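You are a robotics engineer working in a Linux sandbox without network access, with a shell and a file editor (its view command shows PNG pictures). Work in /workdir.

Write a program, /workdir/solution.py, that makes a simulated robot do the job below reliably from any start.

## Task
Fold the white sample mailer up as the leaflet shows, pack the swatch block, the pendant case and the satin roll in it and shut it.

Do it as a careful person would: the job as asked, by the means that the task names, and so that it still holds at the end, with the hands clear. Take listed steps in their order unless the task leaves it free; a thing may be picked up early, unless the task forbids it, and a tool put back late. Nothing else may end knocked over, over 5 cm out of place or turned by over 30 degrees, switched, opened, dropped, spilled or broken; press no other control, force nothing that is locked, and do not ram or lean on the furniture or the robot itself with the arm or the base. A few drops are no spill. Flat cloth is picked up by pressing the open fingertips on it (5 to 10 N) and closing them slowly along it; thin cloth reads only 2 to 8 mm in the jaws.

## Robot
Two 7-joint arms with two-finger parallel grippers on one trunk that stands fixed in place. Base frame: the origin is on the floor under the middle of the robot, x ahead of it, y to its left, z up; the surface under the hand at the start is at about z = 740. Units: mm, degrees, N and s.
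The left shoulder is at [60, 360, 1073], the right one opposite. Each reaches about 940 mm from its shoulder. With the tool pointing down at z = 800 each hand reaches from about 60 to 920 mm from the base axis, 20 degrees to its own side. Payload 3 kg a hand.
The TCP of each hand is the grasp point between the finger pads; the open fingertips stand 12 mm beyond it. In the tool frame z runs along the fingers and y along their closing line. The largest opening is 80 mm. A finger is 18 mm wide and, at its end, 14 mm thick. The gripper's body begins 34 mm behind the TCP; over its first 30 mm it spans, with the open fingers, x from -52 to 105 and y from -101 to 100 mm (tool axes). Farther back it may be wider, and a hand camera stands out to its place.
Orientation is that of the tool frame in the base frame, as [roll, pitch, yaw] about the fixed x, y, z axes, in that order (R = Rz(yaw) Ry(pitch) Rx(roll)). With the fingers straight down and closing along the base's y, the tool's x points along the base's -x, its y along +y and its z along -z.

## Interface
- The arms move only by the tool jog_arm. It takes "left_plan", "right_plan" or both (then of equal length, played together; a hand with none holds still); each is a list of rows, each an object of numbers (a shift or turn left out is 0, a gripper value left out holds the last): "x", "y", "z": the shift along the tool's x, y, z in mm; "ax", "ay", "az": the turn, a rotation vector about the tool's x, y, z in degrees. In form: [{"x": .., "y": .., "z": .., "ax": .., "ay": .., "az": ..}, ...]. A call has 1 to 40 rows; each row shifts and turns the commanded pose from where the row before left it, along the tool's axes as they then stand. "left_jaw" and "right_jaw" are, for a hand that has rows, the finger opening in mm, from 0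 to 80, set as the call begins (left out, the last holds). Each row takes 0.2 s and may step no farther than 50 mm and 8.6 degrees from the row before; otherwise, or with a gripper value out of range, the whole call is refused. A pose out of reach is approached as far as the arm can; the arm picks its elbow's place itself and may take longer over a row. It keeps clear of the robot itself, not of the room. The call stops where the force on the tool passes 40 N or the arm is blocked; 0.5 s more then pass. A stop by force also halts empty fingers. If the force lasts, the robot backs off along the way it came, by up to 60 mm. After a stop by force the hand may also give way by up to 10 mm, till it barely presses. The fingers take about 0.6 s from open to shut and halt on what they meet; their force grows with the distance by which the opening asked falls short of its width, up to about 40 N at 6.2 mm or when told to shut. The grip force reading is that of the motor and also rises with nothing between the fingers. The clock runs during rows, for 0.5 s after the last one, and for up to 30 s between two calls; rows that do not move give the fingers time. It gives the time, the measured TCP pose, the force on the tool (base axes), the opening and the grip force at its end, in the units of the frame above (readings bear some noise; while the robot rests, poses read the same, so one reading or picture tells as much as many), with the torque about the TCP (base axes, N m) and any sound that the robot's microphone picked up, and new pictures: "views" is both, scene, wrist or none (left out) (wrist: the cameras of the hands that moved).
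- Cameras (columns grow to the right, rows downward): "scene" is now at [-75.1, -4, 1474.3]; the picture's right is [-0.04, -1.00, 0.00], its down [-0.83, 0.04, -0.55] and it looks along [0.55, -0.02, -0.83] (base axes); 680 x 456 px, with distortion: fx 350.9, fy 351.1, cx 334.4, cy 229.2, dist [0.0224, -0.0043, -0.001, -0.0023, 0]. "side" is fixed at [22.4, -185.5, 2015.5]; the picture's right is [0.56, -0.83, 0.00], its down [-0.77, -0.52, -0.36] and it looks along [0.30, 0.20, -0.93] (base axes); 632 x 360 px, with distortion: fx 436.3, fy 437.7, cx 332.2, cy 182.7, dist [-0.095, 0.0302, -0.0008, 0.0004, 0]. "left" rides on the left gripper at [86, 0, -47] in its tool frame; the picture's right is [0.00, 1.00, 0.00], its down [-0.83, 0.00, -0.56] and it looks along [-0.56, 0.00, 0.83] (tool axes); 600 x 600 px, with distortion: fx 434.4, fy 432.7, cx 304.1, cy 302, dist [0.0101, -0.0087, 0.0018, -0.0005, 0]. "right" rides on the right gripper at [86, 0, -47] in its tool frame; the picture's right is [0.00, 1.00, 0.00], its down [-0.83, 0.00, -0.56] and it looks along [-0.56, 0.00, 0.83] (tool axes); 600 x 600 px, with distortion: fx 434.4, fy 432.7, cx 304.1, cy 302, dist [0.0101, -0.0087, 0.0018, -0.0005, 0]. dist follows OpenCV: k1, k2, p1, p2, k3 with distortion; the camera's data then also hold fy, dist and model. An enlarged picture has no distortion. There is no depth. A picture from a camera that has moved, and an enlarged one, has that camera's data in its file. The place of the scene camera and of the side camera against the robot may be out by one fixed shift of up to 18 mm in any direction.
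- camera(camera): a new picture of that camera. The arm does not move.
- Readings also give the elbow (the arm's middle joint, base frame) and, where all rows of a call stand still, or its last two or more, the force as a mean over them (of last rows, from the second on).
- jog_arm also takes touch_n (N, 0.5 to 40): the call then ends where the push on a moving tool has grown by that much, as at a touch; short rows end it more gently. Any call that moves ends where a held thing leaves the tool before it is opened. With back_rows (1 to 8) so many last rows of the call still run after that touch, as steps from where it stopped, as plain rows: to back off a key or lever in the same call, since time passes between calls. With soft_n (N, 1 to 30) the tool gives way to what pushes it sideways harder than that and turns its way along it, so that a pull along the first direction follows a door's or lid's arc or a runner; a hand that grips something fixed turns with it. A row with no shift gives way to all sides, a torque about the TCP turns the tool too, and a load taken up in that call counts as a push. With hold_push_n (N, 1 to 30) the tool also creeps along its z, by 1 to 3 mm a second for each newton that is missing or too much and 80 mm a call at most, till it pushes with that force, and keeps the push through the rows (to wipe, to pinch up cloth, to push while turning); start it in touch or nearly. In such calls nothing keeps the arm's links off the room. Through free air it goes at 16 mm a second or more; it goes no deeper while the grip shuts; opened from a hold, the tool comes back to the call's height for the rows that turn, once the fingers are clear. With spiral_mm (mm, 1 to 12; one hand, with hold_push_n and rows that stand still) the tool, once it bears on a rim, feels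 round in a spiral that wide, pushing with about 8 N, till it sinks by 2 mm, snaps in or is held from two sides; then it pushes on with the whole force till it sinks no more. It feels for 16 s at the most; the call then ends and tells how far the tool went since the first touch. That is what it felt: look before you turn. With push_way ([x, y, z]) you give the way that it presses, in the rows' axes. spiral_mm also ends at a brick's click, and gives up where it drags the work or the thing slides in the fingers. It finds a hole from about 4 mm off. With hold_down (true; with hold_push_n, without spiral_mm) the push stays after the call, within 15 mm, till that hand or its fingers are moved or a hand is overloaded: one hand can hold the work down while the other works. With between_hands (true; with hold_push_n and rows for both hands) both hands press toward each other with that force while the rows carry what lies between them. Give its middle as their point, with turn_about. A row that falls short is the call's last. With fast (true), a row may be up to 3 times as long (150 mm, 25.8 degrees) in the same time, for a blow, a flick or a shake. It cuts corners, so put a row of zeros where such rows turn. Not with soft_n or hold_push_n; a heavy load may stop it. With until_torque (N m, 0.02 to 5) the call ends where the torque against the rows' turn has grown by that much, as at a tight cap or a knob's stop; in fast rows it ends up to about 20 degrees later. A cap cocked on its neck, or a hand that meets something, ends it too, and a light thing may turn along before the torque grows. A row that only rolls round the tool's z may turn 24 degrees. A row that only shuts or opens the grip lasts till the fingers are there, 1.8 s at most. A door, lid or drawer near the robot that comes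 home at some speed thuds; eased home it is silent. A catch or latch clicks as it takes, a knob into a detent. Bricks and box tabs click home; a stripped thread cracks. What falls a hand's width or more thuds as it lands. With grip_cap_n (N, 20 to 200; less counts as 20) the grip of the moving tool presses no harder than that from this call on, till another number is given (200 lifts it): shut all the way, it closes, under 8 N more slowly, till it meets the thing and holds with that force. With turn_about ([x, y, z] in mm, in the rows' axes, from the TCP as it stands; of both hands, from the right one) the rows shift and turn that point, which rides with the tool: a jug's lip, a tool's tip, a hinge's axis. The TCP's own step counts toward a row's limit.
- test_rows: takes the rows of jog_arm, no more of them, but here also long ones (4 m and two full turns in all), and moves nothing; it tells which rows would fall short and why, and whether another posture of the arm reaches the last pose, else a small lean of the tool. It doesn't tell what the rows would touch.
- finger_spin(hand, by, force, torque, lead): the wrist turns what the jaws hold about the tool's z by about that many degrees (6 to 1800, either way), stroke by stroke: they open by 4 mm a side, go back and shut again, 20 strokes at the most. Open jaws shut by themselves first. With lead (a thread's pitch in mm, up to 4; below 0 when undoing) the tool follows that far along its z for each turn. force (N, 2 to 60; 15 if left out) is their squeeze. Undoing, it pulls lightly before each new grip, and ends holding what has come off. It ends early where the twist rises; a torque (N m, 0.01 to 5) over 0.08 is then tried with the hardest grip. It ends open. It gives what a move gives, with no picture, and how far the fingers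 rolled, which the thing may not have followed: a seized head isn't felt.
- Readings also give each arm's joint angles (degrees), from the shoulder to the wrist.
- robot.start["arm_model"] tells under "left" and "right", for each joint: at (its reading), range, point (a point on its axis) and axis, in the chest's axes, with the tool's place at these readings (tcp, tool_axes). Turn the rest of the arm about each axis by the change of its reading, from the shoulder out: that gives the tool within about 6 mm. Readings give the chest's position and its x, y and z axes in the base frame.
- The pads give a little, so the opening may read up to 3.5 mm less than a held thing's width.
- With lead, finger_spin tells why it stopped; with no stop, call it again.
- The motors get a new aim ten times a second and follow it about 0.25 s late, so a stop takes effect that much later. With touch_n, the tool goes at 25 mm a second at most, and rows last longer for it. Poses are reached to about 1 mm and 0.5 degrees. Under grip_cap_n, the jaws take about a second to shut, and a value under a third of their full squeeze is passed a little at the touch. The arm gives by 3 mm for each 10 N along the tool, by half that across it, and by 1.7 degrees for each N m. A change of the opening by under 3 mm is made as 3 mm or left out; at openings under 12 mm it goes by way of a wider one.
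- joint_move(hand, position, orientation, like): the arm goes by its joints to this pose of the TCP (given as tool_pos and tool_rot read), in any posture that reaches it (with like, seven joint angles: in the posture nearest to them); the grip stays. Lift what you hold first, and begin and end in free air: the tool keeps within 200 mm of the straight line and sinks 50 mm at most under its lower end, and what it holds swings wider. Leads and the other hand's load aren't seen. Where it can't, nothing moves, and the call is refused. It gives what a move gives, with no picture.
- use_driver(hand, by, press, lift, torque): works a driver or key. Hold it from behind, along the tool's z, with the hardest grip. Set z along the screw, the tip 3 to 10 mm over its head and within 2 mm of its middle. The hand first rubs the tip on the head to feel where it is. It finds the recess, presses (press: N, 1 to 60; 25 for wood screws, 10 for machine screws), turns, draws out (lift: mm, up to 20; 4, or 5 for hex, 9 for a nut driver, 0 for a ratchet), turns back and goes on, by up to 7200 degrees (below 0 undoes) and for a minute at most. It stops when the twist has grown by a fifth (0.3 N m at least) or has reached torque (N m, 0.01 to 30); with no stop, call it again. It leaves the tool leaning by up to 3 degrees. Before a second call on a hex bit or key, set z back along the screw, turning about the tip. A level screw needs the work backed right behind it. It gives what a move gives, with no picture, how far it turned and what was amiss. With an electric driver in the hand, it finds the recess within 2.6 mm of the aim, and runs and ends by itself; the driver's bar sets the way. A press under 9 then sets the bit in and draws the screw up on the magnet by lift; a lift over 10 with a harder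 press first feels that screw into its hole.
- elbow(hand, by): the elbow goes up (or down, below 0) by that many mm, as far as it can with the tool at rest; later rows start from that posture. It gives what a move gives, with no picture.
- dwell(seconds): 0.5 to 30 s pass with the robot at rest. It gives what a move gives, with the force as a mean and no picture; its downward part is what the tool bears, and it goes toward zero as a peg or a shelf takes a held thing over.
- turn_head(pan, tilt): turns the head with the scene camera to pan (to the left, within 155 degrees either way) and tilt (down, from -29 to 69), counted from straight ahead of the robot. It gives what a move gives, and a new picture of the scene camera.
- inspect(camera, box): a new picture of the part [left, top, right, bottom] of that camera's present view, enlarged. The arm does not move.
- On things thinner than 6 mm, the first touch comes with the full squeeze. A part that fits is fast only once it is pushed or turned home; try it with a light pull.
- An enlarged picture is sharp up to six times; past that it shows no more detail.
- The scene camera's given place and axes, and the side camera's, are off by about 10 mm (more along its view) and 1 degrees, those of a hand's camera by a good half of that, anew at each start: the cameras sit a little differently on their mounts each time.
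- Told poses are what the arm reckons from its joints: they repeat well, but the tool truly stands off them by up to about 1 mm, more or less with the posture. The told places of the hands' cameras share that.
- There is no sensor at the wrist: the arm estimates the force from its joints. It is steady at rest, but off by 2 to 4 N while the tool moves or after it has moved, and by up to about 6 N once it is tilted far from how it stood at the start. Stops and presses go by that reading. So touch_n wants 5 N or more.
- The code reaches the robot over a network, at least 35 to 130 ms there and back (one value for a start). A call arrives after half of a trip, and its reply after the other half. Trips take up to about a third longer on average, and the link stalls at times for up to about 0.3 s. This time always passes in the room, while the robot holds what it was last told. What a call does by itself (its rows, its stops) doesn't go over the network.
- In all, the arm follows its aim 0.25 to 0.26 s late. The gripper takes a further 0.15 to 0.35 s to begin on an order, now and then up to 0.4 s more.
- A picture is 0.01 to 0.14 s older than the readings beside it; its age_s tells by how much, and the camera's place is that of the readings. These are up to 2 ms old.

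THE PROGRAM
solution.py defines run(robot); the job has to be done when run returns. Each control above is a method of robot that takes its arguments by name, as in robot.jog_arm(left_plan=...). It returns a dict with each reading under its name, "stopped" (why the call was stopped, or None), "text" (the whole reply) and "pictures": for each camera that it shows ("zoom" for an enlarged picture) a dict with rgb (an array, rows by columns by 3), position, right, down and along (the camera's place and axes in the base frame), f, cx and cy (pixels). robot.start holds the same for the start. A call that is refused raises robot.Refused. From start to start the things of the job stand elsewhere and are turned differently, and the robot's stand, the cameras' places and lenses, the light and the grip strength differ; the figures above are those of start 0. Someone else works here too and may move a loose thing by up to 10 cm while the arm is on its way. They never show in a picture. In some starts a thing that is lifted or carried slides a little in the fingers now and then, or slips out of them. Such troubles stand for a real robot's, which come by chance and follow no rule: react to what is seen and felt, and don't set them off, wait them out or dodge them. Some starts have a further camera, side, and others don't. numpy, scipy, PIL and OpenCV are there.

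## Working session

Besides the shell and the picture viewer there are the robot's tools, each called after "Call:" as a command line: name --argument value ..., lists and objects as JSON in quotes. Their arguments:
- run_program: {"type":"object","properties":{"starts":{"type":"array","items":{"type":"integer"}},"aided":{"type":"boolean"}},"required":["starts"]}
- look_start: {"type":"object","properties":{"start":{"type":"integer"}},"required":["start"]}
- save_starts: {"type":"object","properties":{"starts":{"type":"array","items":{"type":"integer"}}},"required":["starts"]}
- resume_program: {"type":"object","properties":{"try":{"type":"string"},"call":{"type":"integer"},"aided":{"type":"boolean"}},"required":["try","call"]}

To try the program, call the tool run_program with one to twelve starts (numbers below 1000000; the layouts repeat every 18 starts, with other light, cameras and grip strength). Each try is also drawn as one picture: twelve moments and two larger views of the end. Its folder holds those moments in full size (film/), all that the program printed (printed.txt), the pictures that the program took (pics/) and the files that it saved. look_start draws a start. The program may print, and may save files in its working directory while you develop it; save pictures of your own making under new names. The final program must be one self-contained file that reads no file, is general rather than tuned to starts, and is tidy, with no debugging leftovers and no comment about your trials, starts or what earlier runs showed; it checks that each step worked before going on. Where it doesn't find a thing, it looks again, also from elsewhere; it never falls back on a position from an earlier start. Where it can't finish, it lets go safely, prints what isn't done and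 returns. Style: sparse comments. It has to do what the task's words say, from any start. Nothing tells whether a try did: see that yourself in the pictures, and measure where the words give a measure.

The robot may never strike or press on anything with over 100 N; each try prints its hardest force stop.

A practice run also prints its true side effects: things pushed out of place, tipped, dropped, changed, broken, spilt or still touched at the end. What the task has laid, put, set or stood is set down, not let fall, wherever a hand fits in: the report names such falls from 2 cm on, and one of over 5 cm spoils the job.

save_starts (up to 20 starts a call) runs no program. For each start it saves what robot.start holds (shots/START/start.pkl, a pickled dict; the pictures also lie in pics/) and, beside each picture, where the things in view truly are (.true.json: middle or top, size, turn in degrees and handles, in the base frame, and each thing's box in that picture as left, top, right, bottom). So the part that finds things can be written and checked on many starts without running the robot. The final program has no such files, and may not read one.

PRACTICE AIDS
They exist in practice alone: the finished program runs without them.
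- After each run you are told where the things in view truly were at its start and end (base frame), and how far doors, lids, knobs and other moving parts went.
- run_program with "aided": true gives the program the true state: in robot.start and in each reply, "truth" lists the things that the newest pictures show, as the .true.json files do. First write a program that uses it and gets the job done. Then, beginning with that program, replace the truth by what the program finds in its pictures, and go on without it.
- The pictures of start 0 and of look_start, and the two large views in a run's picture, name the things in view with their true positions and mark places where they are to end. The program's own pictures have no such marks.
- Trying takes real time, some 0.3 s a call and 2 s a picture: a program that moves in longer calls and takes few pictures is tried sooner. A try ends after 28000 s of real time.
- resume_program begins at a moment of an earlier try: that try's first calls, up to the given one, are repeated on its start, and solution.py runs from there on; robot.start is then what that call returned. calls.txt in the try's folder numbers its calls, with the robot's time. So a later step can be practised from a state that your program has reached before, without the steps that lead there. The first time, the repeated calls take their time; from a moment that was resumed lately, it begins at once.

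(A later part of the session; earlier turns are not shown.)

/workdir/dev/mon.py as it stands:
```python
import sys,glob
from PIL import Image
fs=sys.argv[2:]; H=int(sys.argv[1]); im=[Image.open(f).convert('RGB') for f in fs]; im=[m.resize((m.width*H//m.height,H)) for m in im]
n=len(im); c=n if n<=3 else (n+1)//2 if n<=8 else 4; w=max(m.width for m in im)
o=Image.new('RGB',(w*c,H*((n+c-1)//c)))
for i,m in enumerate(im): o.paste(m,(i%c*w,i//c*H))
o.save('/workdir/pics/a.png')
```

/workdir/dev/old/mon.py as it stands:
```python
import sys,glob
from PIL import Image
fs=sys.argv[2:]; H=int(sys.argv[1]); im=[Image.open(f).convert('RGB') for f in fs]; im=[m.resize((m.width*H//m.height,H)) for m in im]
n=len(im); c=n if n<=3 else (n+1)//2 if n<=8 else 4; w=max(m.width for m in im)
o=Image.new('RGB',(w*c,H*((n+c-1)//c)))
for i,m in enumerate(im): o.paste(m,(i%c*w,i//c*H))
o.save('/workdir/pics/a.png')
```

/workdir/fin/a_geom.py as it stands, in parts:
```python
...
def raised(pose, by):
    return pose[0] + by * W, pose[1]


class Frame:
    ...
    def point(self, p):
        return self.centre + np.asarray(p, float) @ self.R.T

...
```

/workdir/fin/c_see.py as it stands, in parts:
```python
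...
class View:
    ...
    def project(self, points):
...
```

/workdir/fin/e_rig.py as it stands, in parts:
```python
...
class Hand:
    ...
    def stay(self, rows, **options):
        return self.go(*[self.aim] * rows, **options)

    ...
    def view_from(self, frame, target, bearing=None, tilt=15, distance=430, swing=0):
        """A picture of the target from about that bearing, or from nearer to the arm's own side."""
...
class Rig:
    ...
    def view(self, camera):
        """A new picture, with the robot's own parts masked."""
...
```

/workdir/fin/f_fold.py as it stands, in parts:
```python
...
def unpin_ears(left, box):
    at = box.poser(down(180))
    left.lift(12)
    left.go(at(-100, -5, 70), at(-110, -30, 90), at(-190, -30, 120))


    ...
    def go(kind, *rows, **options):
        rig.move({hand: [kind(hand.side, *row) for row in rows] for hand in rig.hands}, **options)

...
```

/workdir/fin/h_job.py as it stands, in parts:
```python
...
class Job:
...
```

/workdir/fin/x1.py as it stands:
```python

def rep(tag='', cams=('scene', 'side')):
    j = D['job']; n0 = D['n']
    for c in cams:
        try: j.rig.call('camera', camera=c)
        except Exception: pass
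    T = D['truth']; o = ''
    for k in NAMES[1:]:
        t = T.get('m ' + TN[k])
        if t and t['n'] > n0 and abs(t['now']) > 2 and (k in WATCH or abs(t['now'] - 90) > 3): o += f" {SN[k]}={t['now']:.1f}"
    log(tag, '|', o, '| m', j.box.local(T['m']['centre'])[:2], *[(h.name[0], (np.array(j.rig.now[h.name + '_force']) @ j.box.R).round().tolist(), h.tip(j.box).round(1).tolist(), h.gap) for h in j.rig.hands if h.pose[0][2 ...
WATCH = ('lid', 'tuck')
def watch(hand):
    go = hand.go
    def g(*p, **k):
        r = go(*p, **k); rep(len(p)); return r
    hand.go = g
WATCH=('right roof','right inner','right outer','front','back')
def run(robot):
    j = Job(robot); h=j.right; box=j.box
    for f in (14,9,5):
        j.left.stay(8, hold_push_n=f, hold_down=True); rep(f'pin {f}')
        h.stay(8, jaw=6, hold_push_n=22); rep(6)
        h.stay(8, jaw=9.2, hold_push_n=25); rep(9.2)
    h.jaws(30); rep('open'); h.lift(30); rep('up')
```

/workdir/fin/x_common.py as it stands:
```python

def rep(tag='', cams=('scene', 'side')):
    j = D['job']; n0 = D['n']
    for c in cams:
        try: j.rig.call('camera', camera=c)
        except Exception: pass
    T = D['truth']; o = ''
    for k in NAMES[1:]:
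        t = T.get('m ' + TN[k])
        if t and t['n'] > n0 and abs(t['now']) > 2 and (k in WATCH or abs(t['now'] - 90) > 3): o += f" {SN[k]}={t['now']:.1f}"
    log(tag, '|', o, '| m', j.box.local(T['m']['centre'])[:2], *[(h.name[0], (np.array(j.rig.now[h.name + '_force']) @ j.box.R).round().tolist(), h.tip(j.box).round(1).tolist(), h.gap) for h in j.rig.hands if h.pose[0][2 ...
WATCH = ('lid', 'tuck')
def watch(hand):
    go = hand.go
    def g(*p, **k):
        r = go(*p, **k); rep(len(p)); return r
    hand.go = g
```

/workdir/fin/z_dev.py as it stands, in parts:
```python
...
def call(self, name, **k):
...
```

Call:
resume_program --try "081_start9" --call 201 --aided true

```text
start 9: the program ran to its end; ended at 427 s after 33 calls; force stops 0; side effects: sample mailer left back ear is still touched; sample mailer right inner is still touched; sample mailer lid is still touched; sample mailer left dust is still touched; picture: runs/086_start9/film.png
truly, at the start (base frame, mm): white sample mailer middle [466.0, 50.0, 741.0], turned -101.0 degrees; swatch block middle [398.0, -305.0, 758.0], turned 80.0 degrees; white sample mailer inside top [470.0, 50.0, 743.0], turned -101.0 degrees; pendant case middle [481.0, -324.0, 758.0], turned 73.0 degrees; satin roll middle [564.0, -344.0, 758.0], turned 77.0 degrees; white sample mailer back wall middle [562.0, 32.0, 741.0], turned to -0.0 degrees (shut 90.0, open 0.0); white sample mailer left outer wall middle [491.0, 183.0, 741.0], turned to 0.0 degrees (shut 90.0, open 0.0); white sample mailer front wall middle [370.0, 68.0, 741.0], turned to 0.0 degrees (shut 90.0, open 0.0); white sample mailer left wall top middle [496.0, 212.0, 741.0], turned to 0.0 degrees (shut 90.0, open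 0.0); sample board middle [481.0, -324.0, 744.0], turned 77.0 degrees; white sample mailer left back ear middle [586.0, 167.0, 741.0], turned to 0.0 degrees (shut 90.0, open 0.0); white sample mailer left front ear middle [396.0, 203.0, 741.0], turned to -0.0 degrees (shut 90.0, open 0.0); white sample mailer left inner wall middle [501.0, 241.0, 741.0], turned to 0.0 degrees (shut 90.0, open 0.0); white sample mailer right outer wall middle [441.0, -82.0, 741.0], turned to 0.0 degrees (shut 90.0, open 0.0); white sample mailer lid middle [657.0, 15.0, 741.0], turned to 0.0 degrees (shut 90.0, open 0.0); white sample mailer right back ear middle [536.0, -102.0, 741.0], turned to 0.0 degrees (shut 90.0, open 0.0)
truly, at the end (base frame, mm): white sample mailer middle [462.0, 197.0, 741.0], turned -88.0 degrees; swatch block middle [398.0, -305.0, 758.0], turned 80.0 degrees; white sample mailer inside top [466.0, 197.0, 743.0], turned -88.0 degrees; pendant case middle [481.0, -324.0, 758.0], turned 73.0 degrees; satin roll middle [564.0, -344.0, 758.0], turned 77.0 degrees; white sample mailer right inner wall middle [464.0, 106.0, 776.0], turned to 92.7 degrees (shut 90.0, open 0.0); white sample mailer right wall top middle [465.0, 89.0, 797.0], turned to 57.2 degrees (shut 90.0, open 0.0); white sample mailer right outer wall middle [465.0, 87.0, 768.0], turned to 87.6 degrees (shut 90.0, open 0.0); white sample mailer right front ear middle [422.0, 90.0, 770.0], turned to 89.2 degrees (shut 90.0, open 0.0); white sample mailer left back ear middle [499.0, 297.0, 767.0], turned to 99.5 degrees (shut 90.0, open 0.0); white sample mailer left front ear middle [416.0, 304.0, 770.0], turned to 82.7 degrees (shut 90.0, open 0.0); white sample mailer left outer wall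 middle [458.0, 332.0, 742.0], turned to 0.5 degrees (shut 90.0, open 0.0); white sample mailer left wall top middle [457.0, 362.0, 742.0], turned to -0.0 degrees (shut 90.0, open 0.0); white sample mailer left inner wall middle [456.0, 391.0, 742.0], turned to -0.0 degrees (shut 90.0, open 0.0); white sample mailer front wall middle [387.0, 195.0, 768.0], turned to 83.4 degrees (shut 90.0, open 0.0); white sample mailer left lid wing middle [571.0, 316.0, 855.0], turned to -0.6 degrees (shut 90.0, open 0.0)
truly, parts that move: white sample mailer back wall turns from 90 (shut) to 0 (open) degrees: -0 at the start, -0 to 91.6 on the way, 91.2 at the end; white sample mailer left outer wall turns from 90 (shut) to 0 (open) degrees: 0 at the start, 0 to 0.6 on the way, 0.5 at the end; white sample mailer front wall turns from 90 (shut) to 0 (open) degrees: 0 at the start, 0 to 91.6 on the way, 83.4 at the end; white sample mailer left wall top turns from 90 (shut) to 0 (open) degrees: 0 at the start, 0 to 0 on the way, -0 at the end; white sample mailer left back ear turns from 90 (shut) to 0 (open) degrees: 0 at the start, 0 to 104.3 on the way, 99.5 at the end; white sample mailer left front ear turns from 90 (shut) to 0 (open) degrees: -0 at the start, -0 to 102.1 on the way, 82.7 at the end; white sample mailer left inner wall turns from 90 (shut) to 0 (open) degrees: 0 at the start, 0 to 0 on the way, -0 at the end; white sample mailer right outer wall turns from 90 (shut) to 0 (open) degrees: 0 at the start, 0 to 90.1 on the way, 87.6 at the end
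```

```bash
cd /workdir; fin/lg 1
```

```text
== runs/086_start9 234 426.9 s camera
204 pin 14 |  F=91.6 B=91.6 Lfe=85.6 Lbe=103.9 Ro=90.1 Rt=67.9 Ri=112.0 | m [-0.7  0.3] ('l', [-2.0, 2.0, 13.0], [-96.3, -0.2, 48.6], 39.1) ('r', [-0.0, 1.0, 1.0], [104.3, -0.3, 19.7], 9.1)
207 6 |  F=91.6 B=91.6 Lfe=85.6 Lbe=103.9 Ro=90.1 Rt=67.9 Ri=112.0 | m [-0.7  0.3] ('l', [-2.0, 1.0, 14.0], [-96.3, -0.1, 48.4], 38.9) ('r', [8.0, -5.0, 23.0], [104.3, -0.2, 19.6], 9.1)
210 9.2 |  F=84.1 B=91.6 Lfe=85.6 Lbe=103.9 Ro=89.8 Rt=69.7 Ri=107.0 | m [-0.7  0.3] ('l', [-2.0, 0.0, 14.0], [-96.4, -0.2, 48.5], 38.9) ('r', [4.0, -6.0, 24.0], [103.3, 0.2, 12.0], 11.4)
213 pin 9 |  B=91.6 Lfe=85.6 Lbe=103.8 Ro=89.8 Rt=69.8 Ri=107.1 | m [-0.7  0.3] ('l', [-3.0, 3.0, 9.0], [-96.4, -0.5, 49.1], 39.3) ('r', [4.0, -6.0, 23.0], [103.3, 0.3, 12.0], 11.4)
216 6 |  B=91.6 Lfe=85.6 Lbe=103.8 Ro=89.8 Rt=69.5 Ri=109.0 | m [-0.7  0.3] ('l', [-3.0, 3.0, 8.0], [-96.5, -0.5, 49.1], 39.1) ('r', [7.0, -6.0, 21.0], [103.9, 0.7, 11.9], 10.1)
219 9.2 |  B=91.6 Lfe=85.6 Lbe=103.8 Ro=89.9 Rt=69.5 Ri=109.1 | m [-0.7  0.3] ('l', [-3.0, 3.0, 9.0], [-96.5, -0.6, 49.1], 39.1) ('r', [7.0, -6.0, 24.0], [103.8, 0.9, 11.9], 10.4)
222 pin 5 |  F=84.1 B=91.6 Lfe=85.6 Lbe=103.0 Ro=89.9 Rt=69.5 Ri=109.0 | m [-0.7  0.3] ('l', [-2.0, 2.0, 5.0], [-96.5, -2.0, 49.6], 38.7) ('r', [7.0, -6.0, 24.0], [103.7, 1.0, 11.9], 10.4)
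225 6 |  F=84.1 B=91.6 Lfe=85.6 Lbe=103.0 Ro=90.0 Rt=69.8 Ri=110.2 | m [-0.7  0.3] ('l', [-2.0, 1.0, 5.0], [-96.6, -2.0, 49.6], 38.7) ('r', [7.0, -3.0, 23.0], [104.2, 1.1, 11.9], 9.2)
228 9.2 |  F=84.1 B=91.6 Lfe=85.6 Lbe=103.0 Ro=89.9 Rt=69.5 Ri=108.8 | m [-0.7  0.3] ('l', [-2.0, 2.0, 5.0], [-96.6, -2.0, 49.6], 38.7) ('r', [7.0, -4.0, 25.0], [103.1, 1.1, 12.0], 10.3)
231 open |  F=83.6 B=91.2 Lfe=85.6 Lbe=103.0 Ro=88.9 Rt=67.7 Ri=97.9 | m [-0.7  0.3] ('l', [-1.0, 1.0, 6.0], [-96.6, -1.8, 49.6], 38.5) ('r', [-1.0, 3.0, 3.0], [103.4, 1.7, 12.5], 30.2)
234 up |  F=83.4 Lfe=82.7 Lbe=99.5 Ro=87.6 Rt=57.2 Ri=92.7 | m [3.3 3.4] ('l', [-1.0, -0.0, 6.0], [-95.6, -2.1, 50.9], 38.5) ('r', [-2.0, 2.0, -1.0], [103.9, 0.9, 30.9], 30.3)
```

```bash
cd /workdir; cat dev/s_side.py | sed -n 1,200p | cut -c1-200; grep -l click runs/*/log.txt runs/*/printed.txt 2>/dev/null | tr '\n' ' '
```

```text
def sori(s,xd,lu=0,lv=0): return ori(xd if s>0 else 180-xd,s*lu,lv)
def hand(s): return 'right' if s>0 else 'left'
def ear_pt(s,k,wall,a,d,h,off=0):
    c,n=cs(a); cb,sb=cs(wall); t=d*n-off*c
    return (s*(104.7+d*c+off*n),k*(71.5+h*cb-t*sb),1.5+h*sb+t*cb)
def back_ear(s,wall,top):
    q=(0,s*54,12); e=(-9,s*54,12)
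    p=A(*ear_pt(s,1,wall,0,56,30,16))
    P=[(p+A(s*55,0,40),sori(s,0,25),q),(p+A(s*55,0,0),sori(s,0,25),q),(p,sori(s,0,25),q)]
    for a in range(0,91,15):
        l=np.interp(a,(0,45,90),(25,18,12)); P.append((ear_pt(s,1,wall,a,56,30,2),sori(s,-a,l*cs(a)[0]+a/18,-l*cs(a)[1]),q))
    arc=lambda a: (ear_pt(s,1,wall,a,50,30,1.5),sori(s,-90,5,-np.interp(a,(90,150),(12,18))),e)
    P+=[arc(a) for a in np.linspace(100,top,8)]
    return P,[arc(a) for a in np.linspace(top-8,80,12)]+[arc(62),(A(*arc(62)[0])+A(s*15,0,55),)+arc(62)[1:]]
def front_ear(s,wall,top,lu=0,lv=0):
    R=sori(s,-90,lu,lv); q=(0,s*47,12)
    def arc(a,x=0):
        c,n=cs(a); return (ear_pt(s,-1,wall,a,np.interp(a,(130,170),(50,46)),30,9*abs(c)+7*abs(n)+1.5+x),R,q)
    p=A(*arc(0,16)[0])
    P=[(p+A(s*20,0,60),R,q),(p+A(s*20,0,0),R,q),(p,R,q)]+[arc(a) for a in np.linspace(0,top,15)]
    return P,[arc(a) for a in np.linspace(top-8,80,12)]+[arc(66),(A(*arc(66)[0])+A(s*15,0,55),R,q)]
def brace(b,B,s,first=True):
    h=hand(s); R=sori(s,-90,8); p=(s*135,0,3); q=(0,0,12)
    if first: jmove(b,h,B.at((s*150,0,130),R,q),[B.at(p,R,q)])
    b.go(**{h:B.at((s*135,0,80),R,q),h+'_jaw':0})
    hold(b,B,h,p,R,q,n=20)
def away(b,B,s):
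    h=hand(s); unhold(b,h,14); p,R=b.cmd[h]
    b.go(**{h:(B.P(s*190,0,110),R)})
def ear(b,B,s,paths,jm=True):
    h=hand(s); P,Q=[[B.at(*x) for x in X] for X in paths]
    if jm: jmove(b,h,up(P[0],60),P)
    b.go(**{h:P[:3],h+'_jaw':80})
    n=len(P); m=3+(n-3)//3
    for i,j in ((3,m),(m,m+(n-3)//3),(m+(n-3)//3,n)):
        b.go(**{h:P[i:j]},step=10); rep(b,B,'ear',h,(0,s*54,12))
    b.go(**{h:Q},step=8); rep(b,B,'rel')
def erect(b,B,s,k,stay=False):
    h=hand(s); b.wait([h],1,**{h+'_jaw':0})
    R=sori(s,-90,14,-14 if k>0 else 0); q=(k*6,0,12)
    arc=lambda a,r: B.at((s*110,k*(71.5+r*cs(a)[0]),1.5+r*cs(a)[1]),R,q)
    b.go(**{h:[B.at((s*135,0,90),R,q),arc(100,88),arc(100,68)]})
    b.go(**{h:[arc(a,66) for a in range(104,137,4)]},touch_n=10); rep(b,B,'up',h,q)
    if stay:
        b.wait([h],5,hold_push_n=20,hold_down=True,push_way=way(b,h,B.M@(-W-.33*B.M.T@unit((b.cmd[h][0]-A(60,-s*360,0))*A(1,1,0))))); rep(b,B,'stay',h,q)
        return
    b.go(**{h:[arc(a,66+(136-a)*.1) for a in range(133,111,-3)]+[arc(112,90),B.at((s*160,0,100),R,q)]}); rep(b,B,'rel')
def roll(b,B,s,jm=False):
    h=hand(s); g=0; v=0 if s>0 else 8
    def out(u,w,l=-1): return B.at((s*u,v,w+z),sori(s,-90,l),(0,s*(g/2+14),12))
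    def inn(u,w,l,g): return B.at((s*u,v,w+z),sori(s,-90,l),(0,s*g/2,12))
    def go(P,tag=None,**k):
        b.go(**{h:P},**k)
        if tag is not None: rep(b,B,tag,h,(0,s*(g/2+14),12))
    z=0
    if jm: jmove(b,h,out(200,120),[out(228,0),inn(99,13,0,10)])
    go([out(200,90),out(230,30)],**{h+'_jaw':g})
    z=touch(b,B,h,(s*228,v,0),sori(s,-90,-1),(0,s*(g/2+14),12)); log('table',z)
    go([out(228,7),out(226,7),out(226,.4)]); go(out(217.5,.4),'pre',step=3)
    arc=lambda a,r,l=-1: out(108+r*cs(a)[0],.4+r*cs(a)[1],l)
    go([out(*x) for x in ((216.8,3),(215.5,8),(213,16),(208.5,27),(203,38))],'lift')
    go([out(*x) for x in ((206,33),(209,28),(212,23),(215,19),(218,16),(221,14),(226,13),(226,.6))],'low')
    go([out(217,.6)]+[arc(a,r) for a,r in ((3,107.5),(8,106),(15,104),(22,102.5),(30,101.5),(38,101))],38)
    go([arc(a,101) for a in range(44,77,8)],76)
    b.wait([h],5,**{h+'_jaw':56},grip_cap_n=200); g=56
    go([arc(a,101,(a-76)*.3) for a in (94,100)],100)
    top=lambda a,r,l: out(108+r*cs(a)[0],54.5+r*cs(a)[1],l)
    go([top(a,50,8) for a in range(118,151,8)],150)
    go([top(a,50,10) for a in range(158,183,8)],182)
    go([inn(74,43,10,g)],step=5)
    for g,u,w,l in ((44,75,34,7),(35,77,22,3),(28,83,16,1),(22,87.8,17,0),(18,91.8,18.5,0),(14,95.8,19.5,0)):
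        go([inn(u,w,l,g)]*3,**{h+'_jaw':g})
    go([inn(100,19.5,0,9.5)]*4,'pinch',**{h+'_jaw':6}); log('gap',b.last[h+'_finger_gap'],b.last[h+'_grasp_force'])
    for i in range(3):
        for n,j in ((22,6),(25,10.5)):
            r=b.wait([h],8,hold_push_n=n,**{h+'_jaw':j}); rep(b,B,'press',h,(0,0,12)); log('SOUND',r.get('heard'),r['stopped'])
        if tip(b,B,h,(0,0,12))[2]-z<10.4: break
def clamp(b,B,s):
    h=hand(s); R=sori(s,-90); q=(0,0,12); b.wait([h],2,**{h+'_jaw':26}); unhold(b,h,14)
    b.go(**{h:B.at((s*104.5,0,16),R,q)}); b.go(**{h:[B.at((s*104.5,-52,16),R,q),B.at((s*104.5,-52,11),R,q)]})
    b.wait([h],3,hold_push_n=8); b.wait([h],6,**{h+'_jaw':0},grip_cap_n=20); b.wait([h],5,hold_push_n=18,hold_down=True)
def unclamp(b,B,s):
    h=hand(s); sync(b,h); b.wait([h],4,**{h+'_jaw':30}); lift(b,h,90)
def undouble(b,B):
    R=ori(180); q=(0,0,12)
    unhold(b,'left',12); b.go(left=[B.at((-100,-5,70),R,q),B.at((-110,-30,90),R,q),B.at((-190,-30,120),R,q)]); rep(b,B,'undouble')
def double(b,B,u0=-106,u1=-94):
    h='left'; R=ori(180,0,3); q=(0,0,12)
    jmove(b,h,B.at((-170,0,130),R,q),[B.at((u1,0,48),R,q)])
    b.go(left=[B.at((u0,5,95),R,q),B.at((u0,12,70),R,q)],left_jaw=80); f0=b.force(h)
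    b.go(left=B.at((u0,12,52),R,q),touch_n=5,step=2); rep(b,B,'touch',h,q)
    def rows(du,dv,n,**k):
        d=b.cmd[h][1].T@B.M@A(du,dv,0)/n
        b.call('jog_arm',left_plan=[dict(x=float(d[0]),y=float(d[1]))]*n,**k); sync(b,h)
    rows(0,-16,8,hold_push_n=12); rep(b,B,'drag',h,q)
    for g in (73,66,59,52,45,38):
        rows((u1-u0)/6,.5,5,hold_push_n=22,left_jaw=g); rep(b,B,g,h,q)
    b.wait([h],5,hold_push_n=22,hold_down=True); rep(b,B,'hold',h,q)
runs/052_start3/log.txt runs/055_start3/log.txt runs/070_start11/log.txt runs/074_start11/log.txt runs/075_start15/log.txt runs/075_start17/log.txt runs/076_start15/log.txt runs/076_start17/log.txt runs/076_start9/log.txt runs/081_start9/log.txt 
```

```bash
cd /workdir; for r in 070_start11 074_start11 075_start15 075_start17 076_start15 076_start17 076_start9; do echo == $r; grep -E -B1 "SOUND|pinch" runs/$r/log.txt | grep -E "SOUND|press|pinch" | cut -c1-210 | head -12; done
```

```text
== 070_start11
23 pinch L [-0.6  1.6 20.7] R [-3.  -2.4  8.8] [76.7  0.1 17.5]
  SOUND 57 ['heard: click, click']
61 pinch L [ 0.2 -1.9 11.3] R [-0.8 -0.7 17.8] [-80.1   8.1  17. ]
130 pinch L [-0.2  1.7 -2.4] R [-1.9  0.3 -0.5] 
== 074_start11
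== 075_start15
187 pinch L [ 1.7 -1.5 21.5] R [-2.2  3.  -0.9] [84.   0.4 20.8]
188 press L [ 1.  -0.7 20.8] R [ 5.5 -0.7 16.9] [105.3   1.4  10.4]
SOUND click, click None
189 press L [ 0.5 -0.6 22.6] R [ 7.3 -2.8 24.9] [104.2   1.7  10.1]
SOUND None None
226 pinch L [-1.7  0.6  2.1] R [-3.3 -2.1 20.9] [-84.1   8.6  20.1]
227 press L [-4.7 -1.7 20.1] R [-3.8  0.1 17.3] [-105.8    8.8   10.3]
SOUND click, click None
228 press L [-3.3 -3.5 23.3] R [-3.8 -1.1 20. ] [-105.3    9.     9.7]
SOUND None None
== 075_start17
187 pinch L [ 2.7 -0.1 22.6] R [-1.1 -1.6  1.2] [83.3  0.3 19.6]
188 press L [ 2.1  1.2 22. ] R [ 6.1 -3.8 21.1] [104.3   2.5  11.7]
SOUND None None
189 press L [ 1.9  1.5 21.6] R [ 7.5 -5.8 24.9] [103.    2.7  10.1]
SOUND click, click None
226 pinch L [0.4 1.8 1.1] R [-0.6 -0.6 19.2] [-85.7   7.8  19.9]
227 press L [-0.3 -3.  17.7] R [-1.4  1.  17.5] [-106.4   10.    10.6]
SOUND click, click None
228 press L [ 1.9 -3.4 24.7] R [-1.5  1.3 17.3] [-105.8   10.     9.8]
SOUND None None
== 076_start15
187 pinch L [ 0.6 -1.1 20.8] R [-0.8  0.1  1.3] [83.9  0.9 20.5]
188 press L [ 0.9  0.8 20.3] R [ 6.6 -2.6 17.6] [105.2   1.6  12.3]
SOUND None None
189 press L [ 0.3 -1.5 22.7] R [ 8.7 -4.6 24. ] [104.3   1.9  12.4]
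SOUND None None
190 press L [-0.  -1.9 23.4] R [ 6.9 -3.  21.2] [105.1   1.8  12.1]
SOUND None None
191 press L [-0.1 -1.3 22.6] R [ 6.5 -4.6 24.9] [104.5   2.   12.1]
SOUND None None
192 press L [-0.3 -1.7 23.1] R [ 6.4 -1.2 20.6] [105.    2.   12.1]
SOUND None None
193 press L [-0.3 -1.1 22.4] R [ 6.2 -4.6 24.9] [104.3   2.1  12.1]
== 076_start17
187 pinch L [ 2.6 -0.6 20.9] R [-3.3 -1.1  3.1] [82.8 -0.5 21. ]
188 press L [ 2.4  0.3 22.1] R [ 3.6 -5.6 21.1] [103.9  -0.1  19.4]
SOUND None None
189 press L [ 2.2  0.7 21.3] R [ 5.7 -6.4 24. ] [103.8   0.6  12.2]
SOUND None None
190 press L [ 2.1 -0.5 22.8] R [ 7.1 -4.8 23.3] [104.5   0.5  12.2]
SOUND None None
191 press L [ 1.9  0.5 21.8] R [ 7.9 -5.4 25.1] [103.9   0.7  12.1]
SOUND None None
192 press L [ 2.  -0.1 22.4] R [ 5.8 -4.2 20.7] [104.3   0.8  12.2]
SOUND None None
193 press L [ 1.8  0.5 21.8] R [ 7.7 -5.8 24.3] [104.    0.9  12.1]
== 076_start9
190 pinch L [ 1.4 -0.8 22.6] R [1.  2.3 2.3] [84.6 -0.2 19.7]
191 press L [ 1.1  1.  20.4] R [ 7.  -3.6 21.7] [105.2   0.3  18.1]
SOUND click, click None
192 press L [ 0.8  3.1 21.1] R [ 6.5 -6.4 25. ] [104.2  -0.1   9.6]
SOUND None None
229 pinch L [-4.7  1.   1.6] R [ 6.   1.9 18.6] [-85.2   7.8  19.8]
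230 press L [-5.2 -4.5 21.9] R [ 5.7  3.  18. ] [-106.3    8.1   19.1]
SOUND click, click None
231 press L [-2.1 -7.6 25.9] R [ 5.5  3.3 17.6] [-105.1    7.8    9.7]
SOUND None None
300 pinch L [-0.6 -0.1 -1.4] R [ 2.2  3.8 -0.5] 
```

```bash
cd /workdir/fin; cp x_common.py x1.py; cat >> x1.py <<'E'
WATCH=('right roof','right inner','right outer','front','back','right front ear','right back ear')
def zoom(j,cam,P,name,r=45):
    v=j.rig.view(cam)
    for k,p in enumerate(P):
        c=v.project(j.box.point(p)); z=j.rig.call('inspect',camera=cam,box=[int(c[0]-r),int(c[1]-r),int(c[0]+r),int(c[1]+r)])['pictures']['zoom']['rgb']
        cv2.imwrite(f'{name}{k}.png',np.asarray(z)[...,::-1])
def run(robot):
    j = Job(robot); h=j.right; box=j.box
    h.stay(8, jaw=6, hold_push_n=22); rep(6)
    h.stay(8, jaw=10.5, hold_push_n=25); rep(10.5)
    h.stay(8, jaw=6, hold_push_n=22, hold_down=True); rep(6)
    unpin_ears(j.left, box); rep('unpinned')
    j.left.view_from(box,(101,0,3),bearing=180,tilt=58,distance=380); rep('v',('left',))
    zoom(j,'left',[(101,38,3),(101,-38,3),(101,62,50),(101,-62,50)],'z',32)
E
./mk run=081_start9 at=seat_side extra=x1.py
```

```text
resume 081_start9 201
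```

Call:
resume_program --try "081_start9" --call 201 --aided true

```text
start 9: the program ran to its end; ended at 418 s after 23 calls; force stops 0; side effects: sample mailer right side is still touched; sample mailer right inner is still touched; sample mailer right roll is still touched; picture: runs/087_start9/film.png
truly, at the start (base frame, mm): white sample mailer middle [466.0, 50.0, 741.0], turned -101.0 degrees; swatch block middle [398.0, -305.0, 758.0], turned 80.0 degrees; white sample mailer inside top [470.0, 50.0, 743.0], turned -101.0 degrees; pendant case middle [481.0, -324.0, 758.0], turned 73.0 degrees; satin roll middle [564.0, -344.0, 758.0], turned 77.0 degrees; white sample mailer back wall middle [562.0, 32.0, 741.0], turned to -0.0 degrees (shut 90.0, open 0.0); white sample mailer left outer wall middle [491.0, 183.0, 741.0], turned to 0.0 degrees (shut 90.0, open 0.0); white sample mailer front wall middle [370.0, 68.0, 741.0], turned to 0.0 degrees (shut 90.0, open 0.0); white sample mailer left wall top middle [496.0, 212.0, 741.0], turned to 0.0 degrees (shut 90.0, open 0.0); sample board middle [481.0, -324.0, 744.0], turned 77.0 degrees; white sample mailer left back ear middle [586.0, 167.0, 741.0], turned to 0.0 degrees (shut 90.0, open 0.0); white sample mailer left front ear middle [396.0, 203.0, 741.0], turned to -0.0 degrees (shut 90.0, open 0.0); white sample mailer left inner wall middle [501.0, 241.0, 741.0], turned to 0.0 degrees (shut 90.0, open 0.0); white sample mailer right outer wall middle [441.0, -82.0, 741.0], turned to 0.0 degrees (shut 90.0, open 0.0); white sample mailer lid middle [657.0, 15.0, 741.0], turned to 0.0 degrees (shut 90.0, open 0.0); white sample mailer right back ear middle [536.0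, -102.0, 741.0], turned to 0.0 degrees (shut 90.0, open 0.0)
truly, at the end (base frame, mm): white sample mailer middle [461.0, 202.0, 742.0], turned -91.0 degrees; swatch block middle [398.0, -305.0, 758.0], turned 80.0 degrees; white sample mailer inside top [465.0, 202.0, 743.0], turned -91.0 degrees; pendant case middle [481.0, -324.0, 758.0], turned 73.0 degrees; satin roll middle [564.0, -344.0, 758.0], turned 77.0 degrees; white sample mailer right outer wall middle [459.0, 94.0, 768.0], turned to 89.9 degrees (shut 90.0, open 0.0); white sample mailer right inner wall middle [459.0, 100.0, 771.0], turned to 110.4 degrees (shut 90.0, open 0.0); white sample mailer right wall top middle [459.0, 97.0, 796.0], turned to 69.6 degrees (shut 90.0, open 0.0); white sample mailer right front ear middle [421.0, 98.0, 766.0], turned to 89.7 degrees (shut 90.0, open 0.0); white sample mailer right back ear middle [498.0, 97.0, 766.0], turned to 89.7 degrees (shut 90.0, open 0.0); white sample mailer front wall middle [390.0, 203.0, 768.0], turned to 91.6 degrees (shut 90.0, open 0.0); white sample mailer back wall middle [531.0, 201.0, 768.0], turned to 91.5 degrees (shut 90.0, open 0.0); white sample mailer left lid wing middle [555.0, 317.0, 864.0], turned to -0.6 degrees (shut 90.0, open 0.0); white sample mailer right lid wing middle [552.0, 84.0, 864.0], turned to 1.0 degrees (shut 90.0, open 0.0); white sample mailer lid middle [553.0, 201.0, 861.0], turned to -20.1 degrees (shut 90.0, open 0.0); white sample mailer tuck flap middle [583.0, 200.0, 949.0], turned to -0.8 degrees (shut 90.0, open 0.0)
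truly, parts that move: white sample mailer back wall turns from 90 (shut) to 0 (open) degrees: -0 at the start, -0 to 91.6 on the way, 91.5 at the end; white sample mailer left outer wall turns from 90 (shut) to 0 (open) degrees: 0 at the start, 0 to 0.6 on the way, 0.5 at the end; white sample mailer front wall turns from 90 (shut) to 0 (open) degrees: 0 at the start, 0 to 91.6 on the way, 91.6 at the end; white sample mailer left wall top turns from 90 (shut) to 0 (open) degrees: 0 at the start, 0 to 0 on the way, -0 at the end; white sample mailer left back ear turns from 90 (shut) to 0 (open) degrees: 0 at the start, 0 to 104.4 on the way, 88 at the end; white sample mailer left front ear turns from 90 (shut) to 0 (open) degrees: -0 at the start, -0 to 102.2 on the way, 85.6 at the end; white sample mailer left inner wall turns from 90 (shut) to 0 (open) degrees: 0 at the start, 0 to 0 on the way, -0 at the end; white sample mailer right outer wall turns from 90 (shut) to 0 (open) degrees: 0 at the start, 0 to 90.1 on the way, 89.9 at the end
```

```bash
cd /workdir; fin/lg 1; d=$(ls -d runs/* | tail -1); python3 dev/mon.py 380 $d/z?.png; ls $d/pics | tail -8
```

```text
== runs/087_start9 224 417.6 s inspect
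204 6 |  F=91.6 B=91.6 Lfe=102.2 Lbe=104.3 Rfe=89.7 Ro=90.1 Rt=68.0 Ri=112.0 | m [-0.7  0.3] ('l', [-2.0, -0.0, 22.0], [-96.1, 0.3, 47.9], 38.5) ('r', [6.0, -4.0, 21.0], [104.3, -0.2, 19.6],
207 10.5 |  F=91.6 B=91.6 Lfe=102.2 Lbe=104.3 Rfe=89.6 Ro=89.8 Rt=69.7 Ri=107.4 | m [-0.7  0.3] ('l', [-2.0, 0.0, 21.0], [-96.1, 0.3, 47.9], 38.5) ('r', [7.0, -7.0, 27.0], [103.3, 0.4, 11.9]
210 6 |  F=91.6 B=91.6 Lfe=102.2 Lbe=104.4 Rfe=89.6 Ro=89.8 Rt=69.6 Ri=108.8 | m [-0.7  0.3] ('l', [-2.0, -0.0, 22.0], [-96.1, 0.3, 47.9], 38.5) ('r', [4.0, -5.0, 23.0], [103.8, 0.5, 11.9], 
210 > unpin_ears left
214 unpinned |  F=91.6 B=91.5 Lfe=85.6 Rfe=89.7 Ro=89.9 Rt=69.4 Ri=109.3 | m [-1.7  1.3] ('l', [0.0, 1.0, -1.0], [-190.3, -29.6, 119.4], 38.4) ('r', [3.0, -3.0, 22.0], [103.3, 1.2, 12.1], 9.
219 v |  F=91.6 B=91.5 lid=-20.1 Rfe=89.7 Rbe=89.7 Ro=89.9 Rt=69.7 Ri=110.4 | m [-1.7  2.3] ('l', [-1.0, -1.0, -1.0], [-117.0, -0.2, 198.3], 38.4) ('r', [4.0, -3.0, 21.0], [103.6, 1.5, 12.1]
262_zoom.json
262_zoom.png
263_zoom.json
263_zoom.png
264_zoom.json
264_zoom.png
265_zoom.json
265_zoom.png
```

View /workdir/pics/a.png

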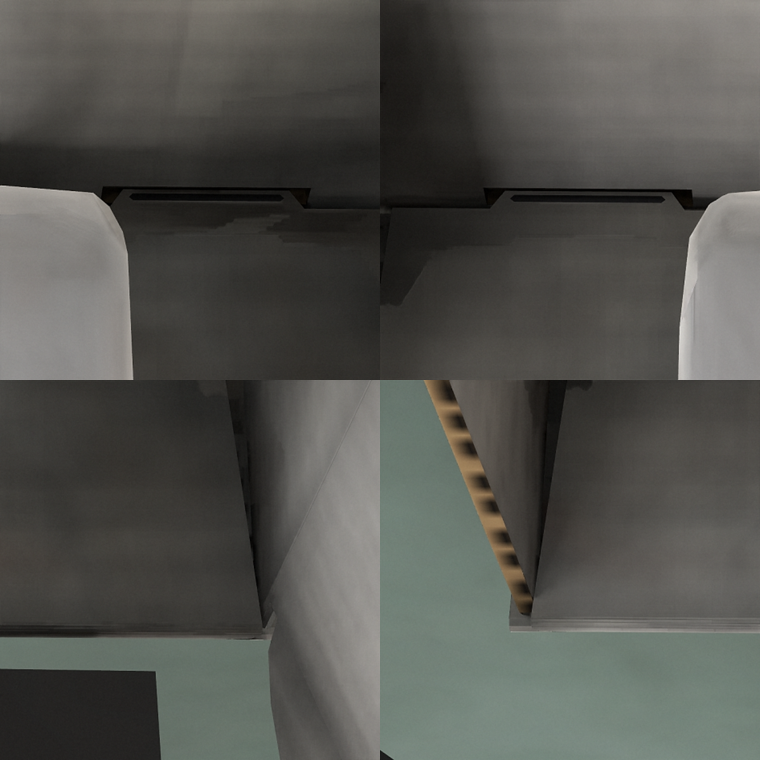

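```bash
cd /workdir/fin; cp x_common.py x1.py; cat >> x1.py <<'E'
WATCH=('right roof','right inner','right outer','front','back','right front ear','right back ear')
def run(robot):
    j = Job(robot); h=j.right; box=j.box
    h.stay(5, hold_push_n=12, hold_down=True); rep('hold')
    unpin_ears(j.left, box); rep('unpinned')
    h.aim=h.pose
    h.stay(5, jaw=14); rep(14)
    h.stay(5, jaw=6); rep(6)
    for _ in range(2):
        h.stay(8, hold_push_n=22); rep('press')
        h.stay(5, jaw=10.5); rep(10.5)
        h.stay(6, hold_push_n=22); rep('press')
        h.stay(5, jaw=6); rep(6)
E
./mk run=081_start9 at=seat_side extra=x1.py
```

```text
resume 081_start9 201
```

Call:
resume_program --try "081_start9" --call 201 --aided true

```text
start 9: the program ran to its end; ended at 428 s after 37 calls; force stops 0; side effects: sample mailer right side is still touched; sample mailer right inner is still touched; sample mailer right roll is still touched; picture: runs/088_start9/film.png
truly, at the start (base frame, mm): white sample mailer middle [466.0, 50.0, 741.0], turned -101.0 degrees; swatch block middle [398.0, -305.0, 758.0], turned 80.0 degrees; white sample mailer inside top [470.0, 50.0, 743.0], turned -101.0 degrees; pendant case middle [481.0, -324.0, 758.0], turned 73.0 degrees; satin roll middle [564.0, -344.0, 758.0], turned 77.0 degrees; white sample mailer back wall middle [562.0, 32.0, 741.0], turned to -0.0 degrees (shut 90.0, open 0.0); white sample mailer left outer wall middle [491.0, 183.0, 741.0], turned to 0.0 degrees (shut 90.0, open 0.0); white sample mailer front wall middle [370.0, 68.0, 741.0], turned to 0.0 degrees (shut 90.0, open 0.0); white sample mailer left wall top middle [496.0, 212.0, 741.0], turned to 0.0 degrees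 (shut 90.0, open 0.0); sample board middle [481.0, -324.0, 744.0], turned 77.0 degrees; white sample mailer left back ear middle [586.0, 167.0, 741.0], turned to 0.0 degrees (shut 90.0, open 0.0); white sample mailer left front ear middle [396.0, 203.0, 741.0], turned to -0.0 degrees (shut 90.0, open 0.0); white sample mailer left inner wall middle [501.0, 241.0, 741.0], turned to 0.0 degrees (shut 90.0, open 0.0); white sample mailer right outer wall middle [441.0, -82.0, 741.0], turned to 0.0 degrees (shut 90.0, open 0.0); white sample mailer lid middle [657.0, 15.0, 741.0], turned to 0.0 degrees (shut 90.0, open 0.0); white sample mailer right back ear middle [536.0, -102.0, 741.0], turned to 0.0 degrees (shut 90.0, open 0.0)
truly, at the end (base frame, mm): white sample mailer middle [463.0, 204.0, 741.0], turned -91.0 degrees; swatch block middle [398.0, -305.0, 758.0], turned 80.0 degrees; white sample mailer inside top [467.0, 204.0, 743.0], turned -91.0 degrees; pendant case middle [481.0, -324.0, 758.0], turned 73.0 degrees; satin roll middle [564.0, -344.0, 758.0], turned 77.0 degrees; white sample mailer right outer wall middle [462.0, 96.0, 768.0], turned to 90.0 degrees (shut 90.0, open 0.0); white sample mailer right inner wall middle [462.0, 102.0, 771.0], turned to 109.5 degrees (shut 90.0, open 0.0); white sample mailer right wall top middle [462.0, 99.0, 796.0], turned to 70.6 degrees (shut 90.0, open 0.0); white sample mailer right front ear middle [420.0, 100.0, 770.0], turned to 89.7 degrees (shut 90.0, open 0.0); white sample mailer left front ear middle [422.0, 313.0, 770.0], turned to 84.8 degrees (shut 90.0, open 0.0); white sample mailer back wall middle [538.0, 203.0, 768.0], turned to 84.1 degrees (shut 90.0, open 0.0); white sample mailer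 front wall middle [389.0, 205.0, 768.0], turned to 84.1 degrees (shut 90.0, open 0.0); white sample mailer left inner wall middle [466.0, 399.0, 742.0], turned to -0.0 degrees (shut 90.0, open 0.0); white sample mailer left wall top middle [465.0, 369.0, 742.0], turned to -0.0 degrees (shut 90.0, open 0.0); white sample mailer left outer wall middle [465.0, 339.0, 742.0], turned to 0.0 degrees (shut 90.0, open 0.0); white sample mailer right lid wing middle [569.0, 87.0, 861.0], turned to 1.0 degrees (shut 90.0, open 0.0)
truly, parts that move: white sample mailer back wall turns from 90 (shut) to 0 (open) degrees: -0 at the start, -0 to 91.6 on the way, 84.1 at the end; white sample mailer left outer wall turns from 90 (shut) to 0 (open) degrees: 0 at the start, 0 to 0.6 on the way, 0 at the end; white sample mailer front wall turns from 90 (shut) to 0 (open) degrees: 0 at the start, 0 to 91.6 on the way, 84.1 at the end; white sample mailer left wall top turns from 90 (shut) to 0 (open) degrees: 0 at the start, 0 to 0 on the way, -0 at the end; white sample mailer left back ear turns from 90 (shut) to 0 (open) degrees: 0 at the start, 0 to 104.3 on the way, 91.8 at the end; white sample mailer left front ear turns from 90 (shut) to 0 (open) degrees: -0 at the start, -0 to 102.1 on the way, 84.8 at the end; white sample mailer left inner wall turns from 90 (shut) to 0 (open) degrees: 0 at the start, 0 to 0 on the way, -0 at the end; white sample mailer right outer wall turns from 90 (shut) to 0 (open) degrees: 0 at the start, 0 to 90.5 on the way, 90 at the end
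```

```bash
cd /workdir; sed -i 's/cut -c1-190/cut -c1-${W:-230}/' fin/lg; fin/lg 1
```

```text
== runs/088_start9 238 428.4 s camera
204 hold |  F=91.6 B=91.6 Lfe=102.1 Lbe=104.3 Rfe=89.7 Ro=90.1 Rt=68.0 Ri=112.0 | m [-0.7  0.3] ('l', [-2.0, -1.0, 22.0], [-96.0, 0.3, 47.9], 38.5) ('r', [3.0, -1.0, 12.0], [104.3, -0.2, 19.6], 9.1)
204 > unpin_ears left
208 unpinned |  F=91.6 B=84.7 Lfe=85.6 Rfe=89.7 Ro=90.1 Rt=67.9 Ri=112.1 | m [-0.7  0.3] ('l', [-1.0, 0.0, -0.0], [-188.7, -30.2, 119.9], 38.4) ('r', [-0.0, -1.0, 11.0], [104.0, 0.1, 19.6], 9.0)
211 14 |  F=83.7 B=83.7 Lfe=85.4 Rfe=89.7 Ro=89.5 Rt=66.4 Ri=106.5 | m [2.3 0.3] ('l', [-1.0, -0.0, -0.0], [-188.8, -30.2, 119.7], 38.4) ('r', [-0.0, 1.0, 3.0], [105.3, 0.3, 15.0], 14.6)
214 6 |  F=84.0 B=84.0 Lfe=85.3 Rfe=89.7 Ro=90.1 Rt=68.0 Ri=112.0 | m [0.3 0.3] ('l', [-1.0, 0.0, -0.0], [-188.8, -30.2, 119.7], 38.4) ('r', [-0.0, 1.0, 1.0], [105.3, 0.3, 15.0], 9.1)
217 press |  F=84.0 B=84.0 Lfe=85.1 Rfe=89.8 Ro=90.2 Rt=68.4 Ri=111.6 | m [-1.7  1.3] ('l', [-1.0, 0.0, -0.0], [-188.7, -30.5, 119.9], 38.4) ('r', [6.0, -3.0, 20.0], [103.3, 1.7, 12.8], 9.1)
220 10.5 |  F=83.9 B=83.9 Lfe=85.1 Rfe=90.0 Ro=90.1 Rt=67.4 Ri=112.1 | m [-1.7  1.3] ('l', [-1.0, 0.0, -0.0], [-188.8, -30.2, 119.7], 38.4) ('r', [0.0, 0.0, -0.0], [103.2, 1.7, 12.8], 9.6)
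223 press |  F=84.0 B=84.0 Lfe=85.0 Rfe=89.8 Ro=89.7 Rt=69.8 Ri=106.5 | m [-2.7  3.3] ('l', [-1.0, 0.0, -0.0], [-188.7, -30.5, 120.0], 38.4) ('r', [5.0, -6.0, 22.0], [101.5, 3.5, 12.1], 12.0)
226 6 |  F=84.1 B=84.1 Lfe=85.0 Rfe=89.6 Ro=89.9 Rt=70.8 Ri=109.3 | m [-2.7  3.3] ('l', [-1.0, 0.0, -0.0], [-188.7, -30.5, 119.9], 38.4) ('r', [5.0, -3.0, 22.0], [102.3, 3.6, 11.9], 9.1)
229 press |  F=84.1 B=84.1 Lfe=85.0 Rfe=89.6 Ro=89.9 Rt=71.0 Ri=109.1 | m [-2.7  3.3] ('l', [-1.0, 0.0, -1.0], [-188.7, -30.5, 120.0], 38.4) ('r', [6.0, -4.0, 22.0], [102.2, 3.6, 11.8], 9.2)
232 10.5 |  F=84.0 B=84.0 Lfe=84.9 Rfe=90.0 Ro=90.0 Rt=68.2 Ri=111.1 | m [-2.7  3.3] ('l', [-0.0, -0.0, -1.0], [-188.8, -30.2, 119.7], 38.4) ('r', [3.0, -0.0, 3.0], [102.3, 3.8, 12.2], 9.8)
235 press |  F=84.1 B=84.1 Lfe=84.9 Rfe=90.5 Ro=90.5 Rt=68.8 Ri=106.4 | m [-2.7  4.3] ('l', [-0.0, -0.0, -1.0], [-188.6, -30.5, 120.0], 38.4) ('r', [6.0, -6.0, 21.0], [100.5, 4.2, 12.0], 12.5)
238 6 |  F=84.1 B=84.1 Lfe=84.8 Rfe=89.7 Ro=90.0 Rt=70.6 Ri=109.5 | m [-3.7  4.3] ('l', [-0.0, -0.0, -1.0], [-188.6, -30.5, 120.0], 38.4) ('r', [4.0, -3.0, 21.0], [101.0, 4.6, 11.9], 9.1)
```

```bash
cd /workdir/fin; sed -n 243,258p ../runs/081_start9/calls.txt; cp x_common.py x1.py; cat >> x1.py <<'E'
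WATCH=('right roof','right inner','right outer','front','back')
def run(robot):
    j = Job(robot); h=j.right; box=j.box
    h.stay(8, jaw=10.5, hold_push_n=15); rep(10.5)
    h.stay(6, jaw=6); rep(6)
    p=h.pose
    for d in (6,8,10,11.5):
        h.aim=h.pose
        try: h.go(raised(p,-d),step=1.5); rep(d)
        except Trouble: rep('stop'); break
    h.aim=h.pose; h.stay(6,jaw=30); rep(30)
E
./mk run=081_start9 at=seat_side extra=x1.py
```

```text
243 466.4 s jog_arm
244 468.1 s jog_arm
245 469.7 s jog_arm
246 471.9 s jog_arm
247 474.1 s jog_arm
248 476.7 s jog_arm
249 477.7 s jog_arm
250 479.3 s jog_arm
251 481.3 s joint_move
252 483.1 s jog_arm
253 484.1 s jog_arm
254 485.7 s jog_arm
255 487.9 s joint_move
256 490.4 s joint_move
257 490.5 s camera
258 493.4 s joint_move
resume 081_start9 201
```

Call:
resume_program --try "081_start9" --call 201 --aided true

```text
start 9: the program ran to its end; ended at 412 s after 15 calls; force stops 1, the hardest at 45 N; side effects: sample mailer left back ear is still touched; sample mailer right inner is still touched; sample mailer lid is still touched; sample mailer right roll is still touched; picture: runs/089_start9/film.png
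truly, at the start (base frame, mm): white sample mailer middle [466.0, 50.0, 741.0], turned -101.0 degrees; swatch block middle [398.0, -305.0, 758.0], turned 80.0 degrees; white sample mailer inside top [470.0, 50.0, 743.0], turned -101.0 degrees; pendant case middle [481.0, -324.0, 758.0], turned 73.0 degrees; satin roll middle [564.0, -344.0, 758.0], turned 77.0 degrees; white sample mailer back wall middle [562.0, 32.0, 741.0], turned to -0.0 degrees (shut 90.0, open 0.0); white sample mailer left outer wall middle [491.0, 183.0, 741.0], turned to 0.0 degrees (shut 90.0, open 0.0); white sample mailer front wall middle [370.0, 68.0, 741.0], turned to 0.0 degrees (shut 90.0, open 0.0); white sample mailer left wall top middle [496.0, 212.0, 741.0], turned to 0.0 degrees (shut 90.0, open 0.0); sample board middle [481.0, -324.0, 744.0], turned 77.0 degrees; white sample mailer left back ear middle [586.0, 167.0, 741.0], turned to 0.0 degrees (shut 90.0, open 0.0); white sample mailer left front ear middle [396.0, 203.0, 741.0], turned to -0.0 degrees (shut 90.0, open 0.0); white sample mailer left inner wall middle [501.0, 241.0, 741.0], turned to 0.0 degrees (shut 90.0, open 0.0); white sample mailer right outer wall middle [441.0, -82.0, 741.0], turned to 0.0 degrees (shut 90.0, open 0.0); white sample mailer lid middle [657.0, 15.0, 741.0], turned to 0.0 degrees (shut 90.0, open 0.0); white sample mailer right back ear middle [536.0, -102.0, 741.0], turned to 0.0 degrees (shut 90.0, open 0.0)
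truly, at the end (base frame, mm): white sample mailer middle [461.0, 201.0, 741.0], turned -91.0 degrees; swatch block middle [398.0, -305.0, 758.0], turned 80.0 degrees; white sample mailer inside top [465.0, 201.0, 743.0], turned -91.0 degrees; pendant case middle [481.0, -324.0, 758.0], turned 73.0 degrees; satin roll middle [564.0, -344.0, 758.0], turned 77.0 degrees; white sample mailer right outer wall middle [459.0, 93.0, 768.0], turned to 88.8 degrees (shut 90.0, open 0.0); white sample mailer right inner wall middle [460.0, 105.0, 772.0], turned to 100.6 degrees (shut 90.0, open 0.0); white sample mailer right wall top middle [459.0, 95.0, 796.0], turned to 65.6 degrees (shut 90.0, open 0.0); white sample mailer right front ear middle [417.0, 97.0, 770.0], turned to 89.4 degrees (shut 90.0, open 0.0); white sample mailer left front ear middle [421.0, 309.0, 770.0], turned to 85.6 degrees (shut 90.0, open 0.0); white sample mailer left back ear middle [502.0, 303.0, 766.0], turned to 93.7 degrees (shut 90.0, open 0.0); white sample mailer left outer wall middle [464.0, 336.0, 742.0], turned to 0.5 degrees (shut 90.0, open 0.0); white sample mailer left wall top middle [464.0, 366.0, 742.0], turned to -0.0 degrees (shut 90.0, open 0.0); white sample mailer left inner wall middle [465.0, 396.0, 742.0], turned to -0.0 degrees (shut 90.0, open 0.0); white sample mailer back wall middle [532.0, 200.0, 768.0], turned to 91.0 degrees (shut 90.0, open 0.0); white sample mailer front wall middle [387.0, 203.0, 768.0], turned to 83.7 degrees (shut 90.0, open 0.0)
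truly, parts that move: white sample mailer back wall turns from 90 (shut) to 0 (open) degrees: -0 at the start, -0 to 91.6 on the way, 91 at the end; white sample mailer left outer wall turns from 90 (shut) to 0 (open) degrees: 0 at the start, 0 to 0.6 on the way, 0.5 at the end; white sample mailer front wall turns from 90 (shut) to 0 (open) degrees: 0 at the start, 0 to 91.6 on the way, 83.7 at the end; white sample mailer left wall top turns from 90 (shut) to 0 (open) degrees: 0 at the start, 0 to 0 on the way, -0 at the end; white sample mailer left back ear turns from 90 (shut) to 0 (open) degrees: 0 at the start, 0 to 104.3 on the way, 93.7 at the end; white sample mailer left front ear turns from 90 (shut) to 0 (open) degrees: -0 at the start, -0 to 102.2 on the way, 85.6 at the end; white sample mailer left inner wall turns from 90 (shut) to 0 (open) degrees: 0 at the start, 0 to 0 on the way, -0 at the end; white sample mailer right outer wall turns from 90 (shut) to 0 (open) degrees: 0 at the start, 0 to 90.1 on the way, 88.8 at the end
```

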